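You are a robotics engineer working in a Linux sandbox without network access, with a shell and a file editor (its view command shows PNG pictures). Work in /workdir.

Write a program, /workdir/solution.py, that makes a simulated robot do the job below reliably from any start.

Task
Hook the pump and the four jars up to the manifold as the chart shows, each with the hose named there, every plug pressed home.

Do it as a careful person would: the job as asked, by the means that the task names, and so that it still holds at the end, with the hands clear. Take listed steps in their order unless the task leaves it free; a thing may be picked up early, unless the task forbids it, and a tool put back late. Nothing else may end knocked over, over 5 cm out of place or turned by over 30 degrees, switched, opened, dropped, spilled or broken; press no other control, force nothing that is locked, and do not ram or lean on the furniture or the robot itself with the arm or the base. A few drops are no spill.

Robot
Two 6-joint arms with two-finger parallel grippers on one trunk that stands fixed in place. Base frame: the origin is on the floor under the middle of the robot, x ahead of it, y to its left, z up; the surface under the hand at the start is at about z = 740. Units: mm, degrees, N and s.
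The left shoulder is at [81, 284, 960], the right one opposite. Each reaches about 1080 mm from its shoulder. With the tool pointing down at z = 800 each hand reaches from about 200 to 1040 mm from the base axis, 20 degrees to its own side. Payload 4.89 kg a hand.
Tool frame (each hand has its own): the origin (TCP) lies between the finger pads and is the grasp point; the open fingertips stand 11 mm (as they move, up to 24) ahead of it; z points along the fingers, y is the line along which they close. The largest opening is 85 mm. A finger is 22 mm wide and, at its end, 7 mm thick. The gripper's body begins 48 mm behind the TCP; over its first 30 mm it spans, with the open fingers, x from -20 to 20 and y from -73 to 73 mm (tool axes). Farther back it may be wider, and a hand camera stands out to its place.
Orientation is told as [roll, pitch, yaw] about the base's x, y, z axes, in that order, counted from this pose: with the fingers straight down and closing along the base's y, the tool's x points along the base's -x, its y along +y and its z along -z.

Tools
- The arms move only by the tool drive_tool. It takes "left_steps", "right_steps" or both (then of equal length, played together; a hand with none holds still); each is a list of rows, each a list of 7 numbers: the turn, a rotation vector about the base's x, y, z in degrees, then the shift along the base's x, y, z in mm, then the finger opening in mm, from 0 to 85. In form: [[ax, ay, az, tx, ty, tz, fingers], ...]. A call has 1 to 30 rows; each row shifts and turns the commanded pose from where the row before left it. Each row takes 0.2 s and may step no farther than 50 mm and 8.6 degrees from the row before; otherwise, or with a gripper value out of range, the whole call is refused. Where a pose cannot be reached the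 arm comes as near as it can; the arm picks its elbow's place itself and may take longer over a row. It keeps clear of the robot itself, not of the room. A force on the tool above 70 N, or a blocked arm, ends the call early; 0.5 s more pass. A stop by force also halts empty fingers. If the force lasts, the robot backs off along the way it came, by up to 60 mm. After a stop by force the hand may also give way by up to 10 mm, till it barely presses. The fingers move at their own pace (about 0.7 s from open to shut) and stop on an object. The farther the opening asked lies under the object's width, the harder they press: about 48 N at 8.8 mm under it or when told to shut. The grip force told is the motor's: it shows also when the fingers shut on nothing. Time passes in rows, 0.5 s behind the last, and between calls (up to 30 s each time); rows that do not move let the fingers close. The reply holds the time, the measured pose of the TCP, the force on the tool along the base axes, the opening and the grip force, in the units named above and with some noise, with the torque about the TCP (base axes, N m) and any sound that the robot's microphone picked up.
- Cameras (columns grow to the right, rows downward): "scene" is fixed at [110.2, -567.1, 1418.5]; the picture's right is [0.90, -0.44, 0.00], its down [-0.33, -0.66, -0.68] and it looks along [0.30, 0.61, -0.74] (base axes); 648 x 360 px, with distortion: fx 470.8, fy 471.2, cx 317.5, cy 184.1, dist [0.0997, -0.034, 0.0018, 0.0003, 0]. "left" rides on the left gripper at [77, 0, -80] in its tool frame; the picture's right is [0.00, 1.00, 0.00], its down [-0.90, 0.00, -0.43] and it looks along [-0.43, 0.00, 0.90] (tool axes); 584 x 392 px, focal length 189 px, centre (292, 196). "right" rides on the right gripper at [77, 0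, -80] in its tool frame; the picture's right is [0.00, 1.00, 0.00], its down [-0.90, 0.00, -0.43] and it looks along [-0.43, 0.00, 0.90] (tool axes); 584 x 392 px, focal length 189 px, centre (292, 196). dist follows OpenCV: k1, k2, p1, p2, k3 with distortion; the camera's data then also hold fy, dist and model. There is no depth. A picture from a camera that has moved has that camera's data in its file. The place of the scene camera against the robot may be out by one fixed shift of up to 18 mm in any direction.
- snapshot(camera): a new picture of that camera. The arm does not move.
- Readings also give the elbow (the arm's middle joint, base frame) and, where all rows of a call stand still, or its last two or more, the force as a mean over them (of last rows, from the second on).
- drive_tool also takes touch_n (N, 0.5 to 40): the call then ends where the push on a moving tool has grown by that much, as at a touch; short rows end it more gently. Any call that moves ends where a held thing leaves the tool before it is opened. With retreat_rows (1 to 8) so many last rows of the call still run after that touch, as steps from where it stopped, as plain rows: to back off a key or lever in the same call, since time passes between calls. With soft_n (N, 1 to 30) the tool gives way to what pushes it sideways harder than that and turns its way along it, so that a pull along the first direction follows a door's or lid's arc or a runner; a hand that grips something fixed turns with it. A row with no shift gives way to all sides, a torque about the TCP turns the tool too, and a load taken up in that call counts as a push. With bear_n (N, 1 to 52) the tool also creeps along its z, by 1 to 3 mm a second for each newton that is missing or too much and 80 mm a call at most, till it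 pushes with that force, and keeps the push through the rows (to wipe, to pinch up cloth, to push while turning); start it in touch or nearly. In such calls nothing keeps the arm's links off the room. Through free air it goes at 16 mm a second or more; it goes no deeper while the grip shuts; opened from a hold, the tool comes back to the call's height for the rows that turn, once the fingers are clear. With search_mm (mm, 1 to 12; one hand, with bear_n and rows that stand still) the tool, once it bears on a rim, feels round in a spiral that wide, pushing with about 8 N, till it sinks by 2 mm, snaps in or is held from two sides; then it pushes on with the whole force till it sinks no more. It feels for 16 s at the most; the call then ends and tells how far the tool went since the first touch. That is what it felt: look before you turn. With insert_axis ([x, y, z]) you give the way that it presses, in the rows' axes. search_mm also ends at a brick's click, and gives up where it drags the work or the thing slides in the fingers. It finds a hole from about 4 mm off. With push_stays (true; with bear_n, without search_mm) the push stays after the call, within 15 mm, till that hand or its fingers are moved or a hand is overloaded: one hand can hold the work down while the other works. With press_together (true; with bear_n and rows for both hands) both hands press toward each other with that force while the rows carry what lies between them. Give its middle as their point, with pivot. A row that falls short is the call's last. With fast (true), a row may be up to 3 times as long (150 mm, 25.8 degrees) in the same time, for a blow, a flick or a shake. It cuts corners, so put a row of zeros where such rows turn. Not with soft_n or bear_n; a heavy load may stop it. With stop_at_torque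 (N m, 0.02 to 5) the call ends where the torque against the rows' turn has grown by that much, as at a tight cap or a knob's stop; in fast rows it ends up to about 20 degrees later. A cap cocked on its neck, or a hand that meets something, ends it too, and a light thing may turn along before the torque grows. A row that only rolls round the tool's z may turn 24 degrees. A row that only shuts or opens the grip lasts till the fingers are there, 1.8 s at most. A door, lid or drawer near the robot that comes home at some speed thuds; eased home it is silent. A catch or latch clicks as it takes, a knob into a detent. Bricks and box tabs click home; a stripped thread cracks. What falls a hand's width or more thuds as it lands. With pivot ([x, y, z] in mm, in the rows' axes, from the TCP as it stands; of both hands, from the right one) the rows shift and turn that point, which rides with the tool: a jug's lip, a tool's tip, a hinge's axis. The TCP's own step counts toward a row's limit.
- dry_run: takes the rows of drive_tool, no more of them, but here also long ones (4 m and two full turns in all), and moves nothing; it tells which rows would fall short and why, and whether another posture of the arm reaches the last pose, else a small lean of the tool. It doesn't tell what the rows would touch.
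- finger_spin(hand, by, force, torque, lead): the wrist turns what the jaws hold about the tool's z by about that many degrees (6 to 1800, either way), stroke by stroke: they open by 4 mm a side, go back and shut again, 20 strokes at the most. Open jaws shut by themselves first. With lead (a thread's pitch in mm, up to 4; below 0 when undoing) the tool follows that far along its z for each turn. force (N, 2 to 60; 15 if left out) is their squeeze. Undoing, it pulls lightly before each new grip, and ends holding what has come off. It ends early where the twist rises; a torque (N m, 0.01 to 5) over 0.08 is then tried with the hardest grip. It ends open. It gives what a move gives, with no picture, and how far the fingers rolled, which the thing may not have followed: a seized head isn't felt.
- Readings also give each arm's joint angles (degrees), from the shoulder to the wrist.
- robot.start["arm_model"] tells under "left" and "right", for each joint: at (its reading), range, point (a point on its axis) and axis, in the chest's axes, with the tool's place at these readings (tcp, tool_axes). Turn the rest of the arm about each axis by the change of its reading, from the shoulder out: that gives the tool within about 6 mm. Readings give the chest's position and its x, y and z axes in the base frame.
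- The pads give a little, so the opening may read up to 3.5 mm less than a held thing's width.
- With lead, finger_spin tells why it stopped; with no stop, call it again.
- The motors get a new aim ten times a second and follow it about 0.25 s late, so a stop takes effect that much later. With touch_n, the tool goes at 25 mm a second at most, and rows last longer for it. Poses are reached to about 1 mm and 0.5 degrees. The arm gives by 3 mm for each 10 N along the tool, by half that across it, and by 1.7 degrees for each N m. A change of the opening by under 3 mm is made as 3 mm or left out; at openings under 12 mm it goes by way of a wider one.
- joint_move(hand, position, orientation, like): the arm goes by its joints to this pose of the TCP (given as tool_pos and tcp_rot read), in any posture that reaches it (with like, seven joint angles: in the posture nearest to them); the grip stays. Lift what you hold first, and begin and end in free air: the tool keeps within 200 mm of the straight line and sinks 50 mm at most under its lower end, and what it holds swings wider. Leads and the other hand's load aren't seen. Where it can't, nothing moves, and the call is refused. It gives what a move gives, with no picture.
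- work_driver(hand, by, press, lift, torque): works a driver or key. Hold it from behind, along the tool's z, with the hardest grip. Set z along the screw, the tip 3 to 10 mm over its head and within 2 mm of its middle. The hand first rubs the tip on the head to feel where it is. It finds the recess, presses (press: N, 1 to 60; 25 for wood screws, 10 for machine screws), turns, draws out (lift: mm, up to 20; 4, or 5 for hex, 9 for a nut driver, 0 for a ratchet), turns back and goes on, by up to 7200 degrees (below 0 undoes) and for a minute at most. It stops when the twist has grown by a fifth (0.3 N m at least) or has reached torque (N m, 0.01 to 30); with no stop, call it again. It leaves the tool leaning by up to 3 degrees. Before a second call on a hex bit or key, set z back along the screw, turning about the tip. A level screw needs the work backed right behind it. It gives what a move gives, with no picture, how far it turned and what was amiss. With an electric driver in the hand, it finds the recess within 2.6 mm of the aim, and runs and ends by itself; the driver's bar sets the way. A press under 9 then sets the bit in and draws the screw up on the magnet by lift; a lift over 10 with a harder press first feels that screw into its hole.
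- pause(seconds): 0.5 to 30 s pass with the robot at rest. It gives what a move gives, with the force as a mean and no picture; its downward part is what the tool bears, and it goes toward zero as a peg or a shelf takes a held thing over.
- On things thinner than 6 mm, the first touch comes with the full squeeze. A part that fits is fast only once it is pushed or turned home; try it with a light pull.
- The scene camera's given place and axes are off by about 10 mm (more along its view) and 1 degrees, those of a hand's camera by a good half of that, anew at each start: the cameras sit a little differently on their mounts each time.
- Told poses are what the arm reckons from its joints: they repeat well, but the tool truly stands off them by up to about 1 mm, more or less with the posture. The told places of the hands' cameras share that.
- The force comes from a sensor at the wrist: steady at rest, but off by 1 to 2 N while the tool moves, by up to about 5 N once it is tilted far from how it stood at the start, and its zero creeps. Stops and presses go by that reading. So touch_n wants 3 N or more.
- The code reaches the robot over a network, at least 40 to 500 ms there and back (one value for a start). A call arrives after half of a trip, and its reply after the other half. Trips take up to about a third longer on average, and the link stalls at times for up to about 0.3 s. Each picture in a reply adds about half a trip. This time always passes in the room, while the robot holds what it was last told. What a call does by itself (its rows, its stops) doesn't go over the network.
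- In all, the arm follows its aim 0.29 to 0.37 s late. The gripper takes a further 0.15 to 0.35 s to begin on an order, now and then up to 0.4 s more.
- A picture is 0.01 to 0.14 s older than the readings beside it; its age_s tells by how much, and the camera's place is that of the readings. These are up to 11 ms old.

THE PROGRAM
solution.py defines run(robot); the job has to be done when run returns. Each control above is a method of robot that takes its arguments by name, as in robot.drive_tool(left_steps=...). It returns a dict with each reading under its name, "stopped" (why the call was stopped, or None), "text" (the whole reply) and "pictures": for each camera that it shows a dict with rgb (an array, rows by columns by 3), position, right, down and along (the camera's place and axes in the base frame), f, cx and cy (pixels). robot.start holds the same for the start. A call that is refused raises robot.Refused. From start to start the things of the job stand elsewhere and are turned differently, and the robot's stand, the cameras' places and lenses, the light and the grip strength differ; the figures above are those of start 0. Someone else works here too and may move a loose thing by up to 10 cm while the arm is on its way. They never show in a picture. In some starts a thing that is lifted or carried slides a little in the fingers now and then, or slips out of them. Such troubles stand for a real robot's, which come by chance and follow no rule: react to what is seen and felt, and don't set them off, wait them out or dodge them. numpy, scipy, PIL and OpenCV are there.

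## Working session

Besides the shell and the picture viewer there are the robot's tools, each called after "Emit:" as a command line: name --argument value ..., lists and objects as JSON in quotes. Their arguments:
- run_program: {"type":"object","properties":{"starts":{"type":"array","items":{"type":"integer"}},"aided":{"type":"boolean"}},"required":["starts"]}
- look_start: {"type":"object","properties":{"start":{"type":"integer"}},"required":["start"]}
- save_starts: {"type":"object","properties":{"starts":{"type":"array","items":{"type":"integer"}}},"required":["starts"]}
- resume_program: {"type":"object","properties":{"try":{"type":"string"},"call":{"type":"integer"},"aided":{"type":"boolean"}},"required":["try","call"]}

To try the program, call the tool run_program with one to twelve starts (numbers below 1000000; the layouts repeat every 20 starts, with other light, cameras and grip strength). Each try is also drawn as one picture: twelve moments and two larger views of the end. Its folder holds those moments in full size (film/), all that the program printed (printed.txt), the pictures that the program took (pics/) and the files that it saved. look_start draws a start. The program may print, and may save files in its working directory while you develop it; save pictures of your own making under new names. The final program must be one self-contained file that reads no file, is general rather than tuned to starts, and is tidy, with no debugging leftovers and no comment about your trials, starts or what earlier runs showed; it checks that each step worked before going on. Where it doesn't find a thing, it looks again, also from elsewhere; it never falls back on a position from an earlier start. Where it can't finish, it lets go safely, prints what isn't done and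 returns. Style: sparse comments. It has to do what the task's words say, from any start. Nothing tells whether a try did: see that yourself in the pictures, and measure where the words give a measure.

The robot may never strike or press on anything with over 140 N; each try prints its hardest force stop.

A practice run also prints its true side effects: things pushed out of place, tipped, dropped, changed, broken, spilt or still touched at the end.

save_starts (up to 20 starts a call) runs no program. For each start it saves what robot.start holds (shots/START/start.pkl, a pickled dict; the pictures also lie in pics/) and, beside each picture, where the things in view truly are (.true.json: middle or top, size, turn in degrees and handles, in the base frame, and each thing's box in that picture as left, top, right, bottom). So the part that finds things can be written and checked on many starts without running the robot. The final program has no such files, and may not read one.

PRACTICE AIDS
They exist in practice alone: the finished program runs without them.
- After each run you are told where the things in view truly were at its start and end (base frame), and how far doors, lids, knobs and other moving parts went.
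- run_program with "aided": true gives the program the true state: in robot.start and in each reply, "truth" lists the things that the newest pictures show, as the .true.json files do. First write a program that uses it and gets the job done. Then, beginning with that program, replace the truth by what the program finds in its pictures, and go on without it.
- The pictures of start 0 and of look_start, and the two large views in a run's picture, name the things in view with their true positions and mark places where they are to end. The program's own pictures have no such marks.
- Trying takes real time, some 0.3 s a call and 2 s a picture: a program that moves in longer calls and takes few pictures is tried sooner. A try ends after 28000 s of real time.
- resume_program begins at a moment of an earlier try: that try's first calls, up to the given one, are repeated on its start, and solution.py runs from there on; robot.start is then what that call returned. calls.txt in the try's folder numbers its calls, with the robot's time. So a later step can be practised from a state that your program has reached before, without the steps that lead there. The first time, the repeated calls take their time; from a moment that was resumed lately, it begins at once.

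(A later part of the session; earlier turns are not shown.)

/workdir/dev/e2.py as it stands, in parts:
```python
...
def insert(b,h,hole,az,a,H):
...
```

Emit:
run_program --starts '[0,1,2,3,4,5,6,7,9,13,14,19]' --aided true

```text
start 0: the program ran to its end; ended at 75 s after 41 calls; force stops 0; side effects: none; picture: runs/005_start0/film.png
truly, at the start (base frame, mm): black hose middle [397.0, 460.0, 753.0]; black hose plug middle [292.0, 472.0, 756.0], turned 40.0 degrees; black hose plug middle [294.0, 434.0, 756.0], turned -34.0 degrees; yellow hose middle [426.0, 537.0, 752.0]; yellow hose plug middle [288.0, 548.0, 756.0], turned 17.0 degrees; yellow hose plug middle [290.0, 510.0, 756.0], turned -10.0 degrees; red hose middle [425.0, -212.0, 752.0]; red hose plug middle [291.0, -173.0, 756.0], turned 1.0 degrees; red hose plug middle [286.0, -211.0, 756.0], turned -18.0 degrees; blue hose middle [413.0, -290.0, 752.0]; blue hose plug middle [280.0, -250.0, 756.0], turned 2.0 degrees; blue hose plug middle [274.0, -288.0, 756.0], turned -22.0 degrees; green hose middle [437.0, -134.0, 752.0]; green hose plug middle [303.0, -96.0, 756.0], turned 5.0 degrees; green hose plug middle [297.0, -133.0, 756.0], turned -19.0 degrees; corn jar with adapter middle [489.0, 321.0, 825.0], turned -86.0 degrees
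truly, at the end (base frame, mm): black hose middle [397.0, 460.0, 753.0]; black hose plug middle [292.0, 472.0, 756.0], turned 40.0 degrees; black hose plug middle [294.0, 434.0, 756.0], turned -34.0 degrees; yellow hose middle [426.0, 537.0, 752.0]; yellow hose plug middle [288.0, 548.0, 756.0], turned 17.0 degrees; yellow hose plug middle [290.0, 510.0, 756.0], turned -10.0 degrees; red hose middle [425.0, -212.0, 752.0]; red hose plug middle [291.0, -173.0, 756.0], turned 1.0 degrees; red hose plug middle [286.0, -211.0, 756.0], turned -18.0 degrees; blue hose middle [413.0, -290.0, 752.0]; blue hose plug middle [280.0, -250.0, 756.0], turned 2.0 degrees; blue hose plug middle [274.0, -288.0, 756.0], turned -22.0 degrees; green hose middle [437.0, -134.0, 752.0]; green hose plug middle [303.0, -96.0, 756.0], turned 5.0 degrees; green hose plug middle [297.0, -133.0, 756.0], turned -19.0 degrees; short hose board middle [405.0, 498.0, 744.0], turned -87.0 degrees
station [437.89425594 173.07470492 740.        ] 4.0
right 0 -5 [ 91. 121. 121.]
right 60 -10 [ 77. 106. 163.]
right -60 -10 [ 77. 106. 118.]
right 0 -28 [ 78. 106. 118.]
right 90 15 [ 58.  87. 121.]
right 0 0 [ 50.  78. 121.]
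right 0 0 [129. 140. 151.]
right 0 10 [ 32.  47. 150.]
right 0 10 [ 32.  46. 126.]
left 0 -5 [ 91. 121. 190.]
left 60 -10 [ 77. 106. 156.]
left -60 -10 [ 77. 106. 156.]
left 0 -28 [ 78. 106. 120.]
left -90 15 [ 58.  87. 123.]
left 0 0 [50. 78. 63.]
left 0 0 [120. 139.  62.]
left 0 10 [38. 32. 53.]
left 0 10 [37. 31. 54.]

start 1: the program ran to its end; ended at 83 s after 41 calls; force stops 0; side effects: none; picture: runs/005_start1/film.png
truly, at the start (base frame, mm): black hose middle [463.0, 496.0, 753.0]; black hose plug middle [358.0, 509.0, 756.0], turned 40.0 degrees; black hose plug middle [360.0, 471.0, 756.0], turned -34.0 degrees; yellow hose middle [493.0, 573.0, 752.0]; yellow hose plug middle [354.0, 585.0, 756.0], turned 16.0 degrees; yellow hose plug middle [356.0, 547.0, 756.0], turned -11.0 degrees; red hose middle [481.0, -139.0, 752.0]; red hose plug middle [342.0, -121.0, 756.0], turned 10.0 degrees; red hose plug middle [343.0, -159.0, 756.0], turned -9.0 degrees; blue hose middle [481.0, -218.0, 752.0]; blue hose plug middle [343.0, -199.0, 756.0], turned 11.0 degrees; blue hose plug middle [344.0, -237.0, 756.0], turned -13.0 degrees; green hose middle [480.0, -60.0, 752.0]; green hose plug middle [342.0, -43.0, 756.0], turned 14.0 degrees; green hose plug middle [342.0, -81.0, 756.0], turned -10.0 degrees; corn jar with adapter middle [532.0, 368.0, 825.0], turned -85.0 degrees
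truly, at the end (base frame, mm): black hose middle [463.0, 496.0, 753.0]; black hose plug middle [358.0, 509.0, 756.0], turned 40.0 degrees; black hose plug middle [360.0, 471.0, 756.0], turned -34.0 degrees; yellow hose middle [493.0, 573.0, 752.0]; yellow hose plug middle [354.0, 585.0, 756.0], turned 16.0 degrees; yellow hose plug middle [356.0, 547.0, 756.0], turned -11.0 degrees; red hose middle [481.0, -139.0, 752.0]; red hose plug middle [342.0, -121.0, 756.0], turned 10.0 degrees; red hose plug middle [343.0, -159.0, 756.0], turned -9.0 degrees; blue hose middle [481.0, -218.0, 752.0]; blue hose plug middle [343.0, -199.0, 756.0], turned 11.0 degrees; blue hose plug middle [344.0, -237.0, 756.0], turned -13.0 degrees; green hose middle [480.0, -60.0, 752.0]; green hose plug middle [342.0, -43.0, 756.0], turned 14.0 degrees; green hose plug middle [342.0, -81.0, 756.0], turned -10.0 degrees; short hose board middle [471.0, 534.0, 744.0], turned -87.0 degrees
station [483.48369196 219.20531644 740.        ] 5.0
right 0 -5 [ 91. 121. 105.]
right 60 -10 [ 77. 106. 104.]
right -60 -10 [ 77. 106.  70.]
right 0 -28 [ 77. 106.  71.]
right 90 15 [58. 87. 64.]
right 0 0 [50. 78. 64.]
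right 0 0 [128. 139. 186.]
right 0 10 [ 32.  47. 186.]
right 0 10 [ 32.  46. 173.]
left 0 -5 [ 91. 121. 199.]
left 60 -10 [ 77. 106. 169.]
left -60 -10 [ 77. 106. 170.]
left 0 -28 [ 78. 107. 121.]
left -90 15 [ 58.  87. 121.]
left 0 0 [ 50.  78. 113.]
left 0 0 [121. 139. 113.]
left 0 10 [38. 32. 90.]
left 0 10 [38. 32. 89.]

start 2: the program ran to its end; ended at 58 s after 37 calls; force stops 0; side effects: none; picture: runs/005_start2/film.png
truly, at the start (base frame, mm): black hose middle [419.0, 601.0, 753.0]; black hose plug middle [315.0, 617.0, 756.0], turned 38.0 degrees; black hose plug middle [316.0, 579.0, 756.0], turned -36.0 degrees; yellow hose middle [451.0, 677.0, 752.0]; yellow hose plug middle [313.0, 693.0, 756.0], turned 15.0 degrees; yellow hose plug middle [314.0, 655.0, 756.0], turned -12.0 degrees; red hose middle [455.0, -32.0, 752.0]; red hose plug middle [316.0, -23.0, 756.0], turned 14.0 degrees; red hose plug middle [318.0, -61.0, 756.0], turned -6.0 degrees; blue hose middle [460.0, -111.0, 752.0]; blue hose plug middle [321.0, -101.0, 756.0], turned 14.0 degrees; blue hose plug middle [324.0, -139.0, 756.0], turned -9.0 degrees; green hose middle [449.0, 47.0, 752.0]; green hose plug middle [310.0, 55.0, 756.0], turned 17.0 degrees; green hose plug middle [313.0, 17.0, 756.0], turned -7.0 degrees; peas jar with adapter middle [504.0, 181.0, 825.0], turned -90.0 degrees
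truly, at the end (base frame, mm): black hose middle [419.0, 601.0, 753.0]; black hose plug middle [315.0, 617.0, 756.0], turned 38.0 degrees; black hose plug middle [316.0, 579.0, 756.0], turned -36.0 degrees; yellow hose middle [451.0, 677.0, 752.0]; yellow hose plug middle [313.0, 693.0, 756.0], turned 15.0 degrees; yellow hose plug middle [314.0, 655.0, 756.0], turned -12.0 degrees; red hose middle [455.0, -32.0, 752.0]; red hose plug middle [316.0, -23.0, 756.0], turned 14.0 degrees; red hose plug middle [318.0, -61.0, 756.0], turned -6.0 degrees; blue hose middle [460.0, -111.0, 752.0]; blue hose plug middle [321.0, -101.0, 756.0], turned 14.0 degrees; blue hose plug middle [324.0, -139.0, 756.0], turned -9.0 degrees; green hose middle [449.0, 47.0, 752.0]; green hose plug middle [310.0, 55.0, 756.0], turned 17.0 degrees; green hose plug middle [313.0, 17.0, 756.0], turned -7.0 degrees; short hose board middle [429.0, 639.0, 744.0], turned -89.0 degrees
station [442.7 325.  740. ] 0.0
right 0 -5 [ 91. 121.  36.]
right 60 -10 [ 77. 106.  36.]
right -60 -10 [ 77. 106. -11.]
right 0 -28 [ 77. 106. 108.]
right 90 15 [ 58.  87. -12.]
right 0 0 [108. 130. 109.]
right 0 0 [130. 141. 189.]
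right 0 10 [ 32.  47. 190.]
right 0 10 [ 32.  46. 177.]
left 0 -5 [ 91. 121. 179.]
left 60 -10 [ 77. 106. 169.]
left -60 -10 [ 77. 106. 144.]
left 0 -28 [ 77. 106.  66.]
left -90 15 [58. 87. 66.]
left 0 0 [ 50.  78. 132.]
left 0 0 [121. 139. 132.]
left 0 10 [ 38.  32. 103.]
left 0 10 [ 37.  31. 103.]

start 3: the program ran to its end; ended at 61 s after 41 calls; force stops 0; side effects: none; picture: runs/005_start3/film.png
truly, at the start (base frame, mm): black hose middle [429.0, 496.0, 753.0]; black hose plug middle [326.0, 519.0, 756.0], turned 35.0 degrees; black hose plug middle [324.0, 481.0, 756.0], turned -39.0 degrees; yellow hose middle [465.0, 571.0, 752.0]; yellow hose plug middle [328.0, 595.0, 756.0], turned 12.0 degrees; yellow hose plug middle [327.0, 557.0, 756.0], turned -15.0 degrees; red hose middle [492.0, -163.0, 752.0]; red hose plug middle [360.0, -116.0, 756.0], turned -2.0 degrees; red hose plug middle [352.0, -153.0, 756.0], turned -22.0 degrees; blue hose middle [475.0, -240.0, 752.0]; blue hose plug middle [344.0, -192.0, 756.0], turned -1.0 degrees; blue hose plug middle [336.0, -229.0, 756.0], turned -25.0 degrees; green hose middle [507.0, -85.0, 752.0]; green hose plug middle [376.0, -39.0, 756.0], turned 1.0 degrees; green hose plug middle [368.0, -77.0, 756.0], turned -22.0 degrees; corn jar with adapter middle [537.0, 368.0, 825.0], turned -90.0 degrees
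truly, at the end (base frame, mm): black hose middle [429.0, 496.0, 753.0]; black hose plug middle [326.0, 519.0, 756.0], turned 35.0 degrees; black hose plug middle [324.0, 481.0, 756.0], turned -39.0 degrees; yellow hose middle [465.0, 571.0, 752.0]; yellow hose plug middle [328.0, 595.0, 756.0], turned 12.0 degrees; yellow hose plug middle [327.0, 557.0, 756.0], turned -15.0 degrees; red hose middle [492.0, -163.0, 752.0]; red hose plug middle [360.0, -116.0, 756.0], turned -2.0 degrees; red hose plug middle [352.0, -153.0, 756.0], turned -22.0 degrees; blue hose middle [475.0, -240.0, 752.0]; blue hose plug middle [344.0, -192.0, 756.0], turned -1.0 degrees; blue hose plug middle [336.0, -229.0, 756.0], turned -25.0 degrees; green hose middle [507.0, -85.0, 752.0]; green hose plug middle [376.0, -39.0, 756.0], turned 1.0 degrees; green hose plug middle [368.0, -77.0, 756.0], turned -22.0 degrees; short hose board middle [440.0, 534.0, 744.0], turned -92.0 degrees
station [475.7 224.  740. ] 0.0
right 0 -5 [ 91. 121. 104.]
right 60 -10 [ 77. 106. 104.]
right -60 -10 [ 77. 106.  63.]
right 0 -28 [ 76. 105.  63.]
right 90 15 [58. 87. 59.]
right 0 0 [50. 78. 59.]
right 0 0 [129. 140. 169.]
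right 0 10 [ 32.  47. 169.]
right 0 10 [ 32.  46. 151.]
left 0 -5 [ 91. 121. 197.]
left 60 -10 [ 77. 106. 180.]
left -60 -10 [ 77. 106. 174.]
left 0 -28 [ 77. 106. 109.]
left -90 15 [ 58.  87. 109.]
left 0 0 [ 50.  78. 128.]
left 0 0 [121. 139. 127.]
left 0 10 [ 38.  32. 103.]
left 0 10 [ 38.  32. 102.]

start 4: the program ran to its end; ended at 62 s after 41 calls; force stops 0; side effects: none; picture: runs/005_start4/film.png
truly, at the start (base frame, mm): black hose middle [399.0, 452.0, 753.0]; black hose plug middle [294.0, 460.0, 756.0], turned 43.0 degrees; black hose plug middle [298.0, 422.0, 756.0], turned -31.0 degrees; yellow hose middle [424.0, 531.0, 752.0]; yellow hose plug middle [285.0, 535.0, 756.0], turned 20.0 degrees; yellow hose plug middle [289.0, 497.0, 756.0], turned -7.0 degrees; red hose middle [416.0, -176.0, 752.0]; red hose plug middle [278.0, -156.0, 756.0], turned 9.0 degrees; red hose plug middle [278.0, -194.0, 756.0], turned -10.0 degrees; blue hose middle [415.0, -255.0, 752.0]; blue hose plug middle [277.0, -234.0, 756.0], turned 10.0 degrees; blue hose plug middle [277.0, -272.0, 756.0], turned -14.0 degrees; green hose middle [417.0, -97.0, 752.0]; green hose plug middle [279.0, -78.0, 756.0], turned 13.0 degrees; green hose plug middle [279.0, -116.0, 756.0], turned -11.0 degrees; peas jar with adapter middle [504.0, 31.0, 825.0], turned -90.0 degrees
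truly, at the end (base frame, mm): black hose middle [399.0, 452.0, 753.0]; black hose plug middle [294.0, 460.0, 756.0], turned 43.0 degrees; black hose plug middle [298.0, 422.0, 756.0], turned -31.0 degrees; yellow hose middle [424.0, 531.0, 752.0]; yellow hose plug middle [285.0, 535.0, 756.0], turned 20.0 degrees; yellow hose plug middle [289.0, 497.0, 756.0], turned -7.0 degrees; red hose middle [416.0, -176.0, 752.0]; red hose plug middle [278.0, -156.0, 756.0], turned 9.0 degrees; red hose plug middle [278.0, -194.0, 756.0], turned -10.0 degrees; blue hose middle [415.0, -255.0, 752.0]; blue hose plug middle [277.0, -234.0, 756.0], turned 10.0 degrees; blue hose plug middle [277.0, -272.0, 756.0], turned -14.0 degrees; green hose middle [417.0, -97.0, 752.0]; green hose plug middle [279.0, -78.0, 756.0], turned 13.0 degrees; green hose plug middle [279.0, -116.0, 756.0], turned -11.0 degrees; short hose board middle [405.0, 491.0, 744.0], turned -84.0 degrees
station [442.7 175.  740. ] 0.0
right 0 -5 [ 91. 121. 122.]
right 60 -10 [ 77. 106. 158.]
right -60 -10 [ 77. 106. 111.]
right 0 -28 [ 77. 106. 111.]
right 90 15 [ 58.  87. 115.]
right 0 0 [ 49.  77. 116.]
right 0 0 [129. 140. 141.]
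right 0 10 [ 32.  47. 140.]
right 0 10 [ 32.  46. 113.]
left 0 -5 [ 91. 121. 191.]
left 60 -10 [ 77. 106. 165.]
left -60 -10 [ 77. 106. 165.]
left 0 -28 [ 77. 106. 116.]
left -90 15 [ 58.  87. 116.]
left 0 0 [51. 79. 90.]
left 0 0 [121. 139.  90.]
left 0 10 [38. 32. 72.]
left 0 10 [37. 32. 72.]

start 5: the program ran to its end; ended at 75 s after 41 calls; force stops 0; side effects: none; picture: runs/005_start5/film.png
truly, at the start (base frame, mm): black hose middle [430.0, 505.0, 753.0]; black hose plug middle [325.0, 520.0, 756.0], turned 39.0 degrees; black hose plug middle [327.0, 482.0, 756.0], turned -35.0 degrees; yellow hose middle [460.0, 583.0, 752.0]; yellow hose plug middle [322.0, 596.0, 756.0], turned 16.0 degrees; yellow hose plug middle [324.0, 558.0, 756.0], turned -11.0 degrees; red hose middle [435.0, -122.0, 752.0]; red hose plug middle [296.0, -113.0, 756.0], turned 14.0 degrees; red hose plug middle [299.0, -151.0, 756.0], turned -6.0 degrees; blue hose middle [441.0, -201.0, 752.0]; blue hose plug middle [302.0, -191.0, 756.0], turned 15.0 degrees; green hose middle [429.0, -43.0, 752.0]; green hose plug middle [290.0, -35.0, 756.0], turned 17.0 degrees; green hose plug middle [293.0, -73.0, 756.0], turned -7.0 degrees; peas jar with adapter middle [511.0, 80.0, 825.0], turned -90.0 degrees; corn jar with adapter middle [512.0, 368.0, 825.0], turned -90.0 degrees
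truly, at the end (base frame, mm): black hose middle [430.0, 505.0, 753.0]; black hose plug middle [325.0, 520.0, 756.0], turned 39.0 degrees; black hose plug middle [327.0, 482.0, 756.0], turned -35.0 degrees; yellow hose middle [460.0, 583.0, 752.0]; yellow hose plug middle [322.0, 596.0, 756.0], turned 16.0 degrees; yellow hose plug middle [324.0, 558.0, 756.0], turned -11.0 degrees; red hose middle [435.0, -122.0, 752.0]; red hose plug middle [296.0, -113.0, 756.0], turned 14.0 degrees; red hose plug middle [299.0, -151.0, 756.0], turned -6.0 degrees; blue hose middle [441.0, -201.0, 752.0]; blue hose plug middle [302.0, -191.0, 756.0], turned 15.0 degrees; blue hose plug middle [305.0, -229.0, 756.0], turned -9.0 degrees; green hose middle [429.0, -43.0, 752.0]; green hose plug middle [290.0, -35.0, 756.0], turned 17.0 degrees; green hose plug middle [293.0, -73.0, 756.0], turned -7.0 degrees; short hose board middle [438.0, 544.0, 744.0], turned -88.0 degrees
station [450.7 224.  740. ] 0.0
right 0 -5 [ 91. 121. 116.]
right 60 -10 [ 77. 106. 116.]
right -60 -10 [ 77. 106.  73.]
right 0 -28 [ 77. 106.  73.]
right 90 15 [58. 87. 71.]
right 0 0 [51. 79. 69.]
right 0 0 [129. 140. 158.]
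right 0 10 [ 32.  47. 158.]
right 0 10 [ 32.  47. 137.]
left 0 -5 [ 91. 121. 190.]
left 60 -10 [ 77. 106. 178.]
left -60 -10 [ 77. 106. 163.]
left 0 -28 [ 77. 106.  98.]
left -90 15 [58. 87. 99.]
left 0 0 [ 49.  77. 113.]
left 0 0 [121. 140. 112.]
left 0 10 [38. 32. 83.]
left 0 10 [37. 32. 83.]

start 6: the program ran to its end; ended at 57 s after 41 calls; force stops 0; side effects: none; picture: runs/005_start6/film.png
truly, at the start (base frame, mm): black hose middle [414.0, 550.0, 753.0]; black hose plug middle [309.0, 560.0, 756.0], turned 42.0 degrees; black hose plug middle [312.0, 522.0, 756.0], turned -32.0 degrees; yellow hose middle [441.0, 629.0, 752.0]; yellow hose plug middle [302.0, 636.0, 756.0], turned 19.0 degrees; yellow hose plug middle [305.0, 598.0, 756.0], turned -8.0 degrees; red hose middle [453.0, -94.0, 752.0]; red hose plug middle [314.0, -75.0, 756.0], turned 9.0 degrees; red hose plug middle [314.0, -113.0, 756.0], turned -10.0 degrees; blue hose middle [452.0, -173.0, 752.0]; blue hose plug middle [314.0, -153.0, 756.0], turned 10.0 degrees; blue hose plug middle [314.0, -191.0, 756.0], turned -13.0 degrees; green hose middle [453.0, -15.0, 752.0]; green hose plug middle [315.0, 3.0, 756.0], turned 13.0 degrees; green hose plug middle [315.0, -35.0, 756.0], turned -11.0 degrees; peas jar with adapter middle [504.0, 131.0, 825.0], turned -90.0 degrees
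truly, at the end (base frame, mm): black hose middle [414.0, 550.0, 753.0]; black hose plug middle [309.0, 560.0, 756.0], turned 42.0 degrees; black hose plug middle [312.0, 522.0, 756.0], turned -32.0 degrees; yellow hose middle [441.0, 629.0, 752.0]; yellow hose plug middle [302.0, 636.0, 756.0], turned 19.0 degrees; yellow hose plug middle [305.0, 598.0, 756.0], turned -8.0 degrees; red hose middle [453.0, -94.0, 752.0]; red hose plug middle [314.0, -75.0, 756.0], turned 9.0 degrees; red hose plug middle [314.0, -113.0, 756.0], turned -10.0 degrees; blue hose middle [452.0, -173.0, 752.0]; blue hose plug middle [314.0, -153.0, 756.0], turned 10.0 degrees; blue hose plug middle [314.0, -191.0, 756.0], turned -13.0 degrees; green hose middle [453.0, -15.0, 752.0]; green hose plug middle [315.0, 3.0, 756.0], turned 13.0 degrees; green hose plug middle [315.0, -35.0, 756.0], turned -11.0 degrees; short hose board middle [421.0, 589.0, 744.0], turned -85.0 degrees
station [442.7 275.  740. ] 0.0
right 0 -5 [ 91. 121.  78.]
right 60 -10 [ 77. 106.  78.]
right -60 -10 [ 77. 106.  32.]
right 0 -28 [ 78. 106.  32.]
right 90 15 [58. 87. 31.]
right 0 0 [50. 78. 31.]
right 0 0 [128. 139. 172.]
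right 0 10 [ 32.  47. 173.]
right 0 10 [ 32.  46. 155.]
left 0 -5 [ 91. 121. 184.]
left 60 -10 [ 77. 106. 179.]
left -60 -10 [ 77. 106. 151.]
left 0 -28 [ 77. 106.  77.]
left -90 15 [58. 87. 77.]
left 0 0 [ 50.  78. 120.]
left 0 0 [121. 139. 119.]
left 0 10 [38. 32. 88.]
left 0 10 [36. 31. 89.]

start 7: the program ran to its end; ended at 81 s after 41 calls; force stops 0; side effects: none; picture: runs/005_start7/film.png
truly, at the start (base frame, mm): black hose middle [445.0, 387.0, 753.0]; black hose plug middle [340.0, 403.0, 756.0], turned 39.0 degrees; black hose plug middle [341.0, 365.0, 756.0], turned -36.0 degrees; yellow hose middle [476.0, 464.0, 752.0]; yellow hose plug middle [338.0, 479.0, 756.0], turned 15.0 degrees; yellow hose plug middle [339.0, 441.0, 756.0], turned -12.0 degrees; red hose middle [475.0, -232.0, 752.0]; red hose plug middle [337.0, -207.0, 756.0], turned 7.0 degrees; red hose plug middle [336.0, -245.0, 756.0], turned -13.0 degrees; blue hose middle [471.0, -312.0, 752.0]; blue hose plug middle [334.0, -285.0, 756.0], turned 8.0 degrees; blue hose plug middle [332.0, -323.0, 756.0], turned -16.0 degrees; green hose middle [478.0, -153.0, 752.0]; green hose plug middle [341.0, -129.0, 756.0], turned 11.0 degrees; green hose plug middle [339.0, -167.0, 756.0], turned -13.0 degrees; peas jar with adapter middle [554.0, -19.0, 825.0], turned -90.0 degrees
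truly, at the end (base frame, mm): black hose middle [445.0, 387.0, 753.0]; black hose plug middle [340.0, 403.0, 756.0], turned 39.0 degrees; black hose plug middle [341.0, 365.0, 756.0], turned -36.0 degrees; yellow hose middle [476.0, 464.0, 752.0]; yellow hose plug middle [338.0, 479.0, 756.0], turned 15.0 degrees; yellow hose plug middle [339.0, 441.0, 756.0], turned -12.0 degrees; red hose middle [475.0, -232.0, 752.0]; red hose plug middle [337.0, -207.0, 756.0], turned 7.0 degrees; red hose plug middle [336.0, -245.0, 756.0], turned -13.0 degrees; blue hose middle [471.0, -312.0, 752.0]; blue hose plug middle [334.0, -285.0, 756.0], turned 8.0 degrees; blue hose plug middle [332.0, -323.0, 756.0], turned -16.0 degrees; green hose middle [478.0, -153.0, 752.0]; green hose plug middle [341.0, -129.0, 756.0], turned 11.0 degrees; green hose plug middle [339.0, -167.0, 756.0], turned -13.0 degrees; long hose board middle [450.0, -231.0, 744.0], turned -93.0 degrees
station [492.7 125.  740. ] 0.0
right 0 -5 [ 91. 121. 121.]
right 60 -10 [ 77. 106. 171.]
right -60 -10 [ 77. 106. 122.]
right 0 -28 [ 78. 106. 122.]
right 90 15 [ 58.  87. 130.]
right 0 0 [ 50.  78. 129.]
right 0 0 [130. 140. 154.]
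right 0 10 [ 32.  47. 152.]
right 0 10 [ 33.  46. 130.]
left 0 -5 [ 91. 121. 203.]
left 60 -10 [ 77. 106. 160.]
left -60 -10 [ 77. 106. 160.]
left 0 -28 [ 78. 106. 157.]
left -90 15 [ 58.  87. 158.]
left 0 0 [ 50.  78. 133.]
left 0 0 [121. 140. 133.]
left 0 10 [ 38.  32. 111.]
left 0 10 [ 37.  31. 110.]

start 9: the program ran to its end; ended at 51 s after 37 calls; force stops 0; side effects: none; picture: runs/005_start9/film.png
truly, at the start (base frame, mm): black hose middle [402.0, 595.0, 753.0]; black hose plug middle [297.0, 609.0, 756.0], turned 40.0 degrees; black hose plug middle [299.0, 571.0, 756.0], turned -35.0 degrees; yellow hose middle [432.0, 673.0, 752.0]; yellow hose plug middle [293.0, 685.0, 756.0], turned 16.0 degrees; yellow hose plug middle [295.0, 647.0, 756.0], turned -11.0 degrees; red hose middle [436.0, -34.0, 752.0]; red hose plug middle [298.0, -11.0, 756.0], turned 8.0 degrees; red hose plug middle [297.0, -49.0, 756.0], turned -11.0 degrees; blue hose middle [434.0, -113.0, 752.0]; blue hose plug middle [296.0, -89.0, 756.0], turned 9.0 degrees; blue hose plug middle [295.0, -127.0, 756.0], turned -15.0 degrees; green hose middle [438.0, 45.0, 752.0]; green hose plug middle [300.0, 67.0, 756.0], turned 12.0 degrees; green hose plug middle [299.0, 29.0, 756.0], turned -12.0 degrees; peas jar with adapter middle [493.0, 179.0, 825.0], turned -90.0 degrees
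truly, at the end (base frame, mm): black hose middle [402.0, 595.0, 753.0]; black hose plug middle [297.0, 609.0, 756.0], turned 40.0 degrees; black hose plug middle [299.0, 571.0, 756.0], turned -35.0 degrees; yellow hose middle [432.0, 673.0, 752.0]; yellow hose plug middle [293.0, 685.0, 756.0], turned 16.0 degrees; yellow hose plug middle [295.0, 647.0, 756.0], turned -11.0 degrees; red hose middle [436.0, -34.0, 752.0]; red hose plug middle [298.0, -11.0, 756.0], turned 8.0 degrees; red hose plug middle [297.0, -49.0, 756.0], turned -11.0 degrees; blue hose middle [434.0, -113.0, 752.0]; blue hose plug middle [296.0, -89.0, 756.0], turned 9.0 degrees; blue hose plug middle [295.0, -127.0, 756.0], turned -15.0 degrees; green hose middle [438.0, 45.0, 752.0]; green hose plug middle [300.0, 67.0, 756.0], turned 12.0 degrees; green hose plug middle [299.0, 29.0, 756.0], turned -12.0 degrees; short hose board middle [410.0, 634.0, 744.0], turned -87.0 degrees
station [431.7 323.  740. ] 0.0
right 0 -5 [ 91. 121.  42.]
right 60 -10 [ 77. 106.  43.]
right -60 -10 [ 77. 106.  -5.]
right 0 -28 [ 78. 106. 113.]
short right [ 367.  323. 1006.    0.  -28.] [ 6.2 -3.4 -1.2  6.5  2. ]
right 90 15 [58. 87. -6.]
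right 0 0 [107. 130. 123.]
right 0 0 [129. 140. 185.]
right 0 10 [ 32.  47. 185.]
right 0 10 [ 32.  46. 171.]
left 0 -5 [ 91. 121. 175.]
left 60 -10 [ 77. 106. 164.]
left -60 -10 [ 77. 106. 140.]
left 0 -28 [ 78. 107.  58.]
left -90 15 [58. 87. 57.]
left 0 0 [ 51.  79. 127.]
left 0 0 [121. 140. 126.]
left 0 10 [38. 32. 95.]
left 0 10 [37. 32. 95.]

start 13: the program ran to its end; ended at 71 s after 37 calls; force stops 0; side effects: none; picture: runs/005_start13/film.png
truly, at the start (base frame, mm): black hose middle [581.0, 581.0, 753.0]; black hose plug middle [476.0, 573.0, 756.0], turned 52.0 degrees; black hose plug middle [485.0, 536.0, 756.0], turned -23.0 degrees; yellow hose middle [594.0, 663.0, 752.0]; yellow hose plug middle [456.0, 647.0, 756.0], turned 28.0 degrees; yellow hose plug middle [466.0, 610.0, 756.0], turned 1.0 degrees; red hose middle [571.0, -86.0, 752.0]; red hose plug middle [433.0, -67.0, 756.0], turned 9.0 degrees; red hose plug middle [433.0, -105.0, 756.0], turned -10.0 degrees; blue hose middle [570.0, -165.0, 752.0]; blue hose plug middle [433.0, -145.0, 756.0], turned 10.0 degrees; blue hose plug middle [432.0, -183.0, 756.0], turned -14.0 degrees; green hose middle [571.0, -7.0, 752.0]; green hose plug middle [433.0, 11.0, 756.0], turned 13.0 degrees; green hose plug middle [433.0, -27.0, 756.0], turned -11.0 degrees; corn jar with adapter middle [654.0, 419.0, 825.0], turned -90.0 degrees
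truly, at the end (base frame, mm): black hose middle [581.0, 581.0, 753.0]; black hose plug middle [476.0, 573.0, 756.0], turned 52.0 degrees; black hose plug middle [485.0, 536.0, 756.0], turned -23.0 degrees; yellow hose middle [594.0, 663.0, 752.0]; yellow hose plug middle [456.0, 647.0, 756.0], turned 28.0 degrees; yellow hose plug middle [466.0, 610.0, 756.0], turned 1.0 degrees; red hose middle [571.0, -86.0, 752.0]; red hose plug middle [433.0, -67.0, 756.0], turned 9.0 degrees; red hose plug middle [433.0, -105.0, 756.0], turned -10.0 degrees; blue hose middle [570.0, -165.0, 752.0]; blue hose plug middle [433.0, -145.0, 756.0], turned 10.0 degrees; blue hose plug middle [432.0, -183.0, 756.0], turned -14.0 degrees; green hose middle [571.0, -7.0, 752.0]; green hose plug middle [433.0, 11.0, 756.0], turned 13.0 degrees; green hose plug middle [433.0, -27.0, 756.0], turned -11.0 degrees; short hose board middle [581.0, 620.0, 744.0], turned -75.0 degrees
station [592.7 275.  740. ] 0.0
right 0 -5 [ 91. 121.   2.]
right 60 -10 [ 77. 106.   3.]
right -60 -10 [ 76. 105. -35.]
right 0 -28 [ 76. 105.  76.]
right 90 15 [ 58.  87. -42.]
right 0 0 [108. 130. 102.]
right 0 0 [129. 140. 226.]
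right 0 10 [ 32.  47. 227.]
right 0 10 [ 33.  47. 222.]
left 0 -5 [ 91. 121. 221.]
left 60 -10 [ 77. 106. 199.]
left -60 -10 [ 77. 106. 198.]
left 0 -28 [ 78. 107. 154.]
left -90 15 [ 58.  87. 155.]
left 0 0 [ 51.  79. 170.]
left 0 0 [121. 140. 193.]
left 0 10 [ 38.  32. 189.]
left 0 10 [ 38.  32. 189.]

start 14: the program ran to its end; ended at 66 s after 41 calls; force stops 0; side effects: none; picture: runs/005_start14/film.png
truly, at the start (base frame, mm): black hose middle [390.0, 500.0, 753.0]; black hose plug middle [285.0, 514.0, 756.0], turned 40.0 degrees; black hose plug middle [287.0, 476.0, 756.0], turned -34.0 degrees; yellow hose middle [419.0, 578.0, 752.0]; yellow hose plug middle [281.0, 590.0, 756.0], turned 17.0 degrees; yellow hose plug middle [283.0, 552.0, 756.0], turned -11.0 degrees; red hose middle [420.0, -142.0, 752.0]; red hose plug middle [281.0, -126.0, 756.0], turned 11.0 degrees; red hose plug middle [282.0, -164.0, 756.0], turned -8.0 degrees; blue hose middle [421.0, -221.0, 752.0]; blue hose plug middle [283.0, -204.0, 756.0], turned 12.0 degrees; blue hose plug middle [284.0, -242.0, 756.0], turned -12.0 degrees; green hose middle [417.0, -63.0, 752.0]; green hose plug middle [279.0, -48.0, 756.0], turned 15.0 degrees; green hose plug middle [280.0, -86.0, 756.0], turned -9.0 degrees; peas jar with adapter middle [504.0, 81.0, 825.0], turned -90.0 degrees
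truly, at the end (base frame, mm): black hose middle [390.0, 500.0, 753.0]; black hose plug middle [285.0, 514.0, 756.0], turned 40.0 degrees; black hose plug middle [287.0, 476.0, 756.0], turned -34.0 degrees; yellow hose middle [419.0, 578.0, 752.0]; yellow hose plug middle [281.0, 590.0, 756.0], turned 17.0 degrees; yellow hose plug middle [283.0, 552.0, 756.0], turned -11.0 degrees; red hose middle [420.0, -142.0, 752.0]; red hose plug middle [281.0, -126.0, 756.0], turned 11.0 degrees; red hose plug middle [282.0, -164.0, 756.0], turned -8.0 degrees; blue hose middle [421.0, -221.0, 752.0]; blue hose plug middle [283.0, -204.0, 756.0], turned 12.0 degrees; blue hose plug middle [284.0, -242.0, 756.0], turned -12.0 degrees; green hose middle [417.0, -63.0, 752.0]; green hose plug middle [279.0, -48.0, 756.0], turned 15.0 degrees; green hose plug middle [280.0, -86.0, 756.0], turned -9.0 degrees; short hose board middle [398.0, 539.0, 744.0], turned -87.0 degrees
station [442.7 225.  740. ] 0.0
right 0 -5 [ 91. 121. 119.]
right 60 -10 [ 77. 106. 118.]
right -60 -10 [ 77. 106.  75.]
right 0 -28 [ 77. 106.  75.]
right 90 15 [58. 87. 73.]
right 0 0 [50. 78. 74.]
right 0 0 [128. 139. 155.]
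right 0 10 [ 32.  47. 155.]
right 0 10 [ 32.  46. 133.]
left 0 -5 [ 91. 121. 188.]
left 60 -10 [ 77. 106. 178.]
left -60 -10 [ 77. 106. 159.]
left 0 -28 [ 77. 106.  95.]
left -90 15 [58. 87. 95.]
left 0 0 [ 49.  77. 106.]
left 0 0 [123. 141. 107.]
left 0 10 [38. 32. 77.]
left 0 10 [38. 32. 77.]

start 19: the program ran to its end; ended at 71 s after 41 calls; force stops 0; side effects: none; picture: runs/005_start19/film.png
truly, at the start (base frame, mm): black hose middle [590.0, 491.0, 753.0]; black hose plug middle [486.0, 476.0, 756.0], turned 55.0 degrees; black hose plug middle [498.0, 440.0, 756.0], turned -19.0 degrees; yellow hose middle [598.0, 574.0, 752.0]; yellow hose plug middle [462.0, 548.0, 756.0], turned 32.0 degrees; yellow hose plug middle [474.0, 512.0, 756.0], turned 5.0 degrees; red hose middle [601.0, -190.0, 752.0]; red hose plug middle [465.0, -160.0, 756.0], turned 5.0 degrees; red hose plug middle [462.0, -198.0, 756.0], turned -15.0 degrees; blue hose middle [595.0, -269.0, 752.0]; blue hose plug middle [459.0, -238.0, 756.0], turned 6.0 degrees; blue hose plug middle [456.0, -276.0, 756.0], turned -18.0 degrees; green hose middle [607.0, -111.0, 752.0]; green hose plug middle [471.0, -82.0, 756.0], turned 9.0 degrees; green hose plug middle [468.0, -120.0, 756.0], turned -15.0 degrees; corn jar with adapter middle [654.0, 319.0, 825.0], turned -90.0 degrees
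truly, at the end (base frame, mm): black hose middle [590.0, 491.0, 753.0]; black hose plug middle [486.0, 476.0, 756.0], turned 55.0 degrees; black hose plug middle [498.0, 440.0, 756.0], turned -19.0 degrees; yellow hose middle [598.0, 574.0, 752.0]; yellow hose plug middle [462.0, 548.0, 756.0], turned 32.0 degrees; yellow hose plug middle [474.0, 512.0, 756.0], turned 5.0 degrees; red hose middle [601.0, -190.0, 752.0]; red hose plug middle [465.0, -160.0, 756.0], turned 5.0 degrees; red hose plug middle [462.0, -198.0, 756.0], turned -15.0 degrees; blue hose middle [595.0, -269.0, 752.0]; blue hose plug middle [459.0, -238.0, 756.0], turned 6.0 degrees; blue hose plug middle [456.0, -276.0, 756.0], turned -18.0 degrees; green hose middle [607.0, -111.0, 752.0]; green hose plug middle [471.0, -82.0, 756.0], turned 9.0 degrees; green hose plug middle [468.0, -120.0, 756.0], turned -15.0 degrees
station [592.7 175.  740. ] 0.0
right 0 -5 [ 91. 121.  75.]
right 60 -10 [ 77. 106.  74.]
right -60 -10 [ 77. 106.  43.]
right 0 -28 [ 77. 105.  44.]
right 90 15 [58. 87. 35.]
right 0 0 [50. 78. 35.]
right 0 0 [128. 139. 209.]
right 0 10 [ 32.  47. 209.]
right 0 10 [ 31.  46. 201.]
left 0 -5 [ 91. 121. 219.]
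left 60 -10 [ 77. 106. 178.]
left -60 -10 [ 77. 106. 178.]
left 0 -28 [ 78. 106. 182.]
left -90 15 [ 58.  87. 182.]
left 0 0 [ 50.  78. 185.]
left 0 0 [122. 141. 185.]
left 0 10 [ 38.  32. 181.]
left 0 10 [ 37.  31. 181.]
```

```bash
cd /workdir; cat > dev/data.py <<'EOF'
import sys,pickle,glob; sys.path.insert(0,'/workdir/dev')
import numpy as np,cv2
def sheet(ims,cols,out,sc=1,labels=None):
    ims=[cv2.resize(np.ascontiguousarray(i[...,::-1] if i.ndim==3 else cv2.cvtColor(i,cv2.COLOR_GRAY2BGR)),None,fx=sc,fy=sc,interpolation=cv2.INTER_AREA if sc<1 else cv2.INTER_CUBIC) for i in ims]
    if labels:
        for i,l in zip(ims,labels): cv2.putText(i,str(l),(3,14),0,.5,(0,255,255),1)
    H=max(i.shape[0] for i in ims);W=max(i.shape[1] for i in ims)
    ims=[np.pad(i,((0,H-i.shape[0]),(0,W-i.shape[1]),(0,0))) for i in ims]
    while len(ims)%cols: ims.append(ims[0]*0)
    cv2.imwrite(out,np.vstack([np.hstack(ims[i:i+cols]) for i in range(0,len(ims),cols)]))
S=[0,1,2,3,4,5,6,7,9,13,14,19]
def log(s,run='005'): return pickle.load(open(f'/workdir/runs/{run}_start{s}/log.pkl','rb'))
EOF
python3 -c "
import sys; sys.path.insert(0,'dev')
from data import *
sheet([log(s)[0]['pic']['rgb'][:300] for s in S],3,'/tmp/a.png',.85,S)
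sheet([[l for l in log(s) if l['tag']=='mat'][k]['pic']['rgb'][40:260,60:524] for s in S for k in (2,6)],4,'/tmp/b.png',.8,np.repeat(S,2).tolist())
"
```

```text
(no output)
```

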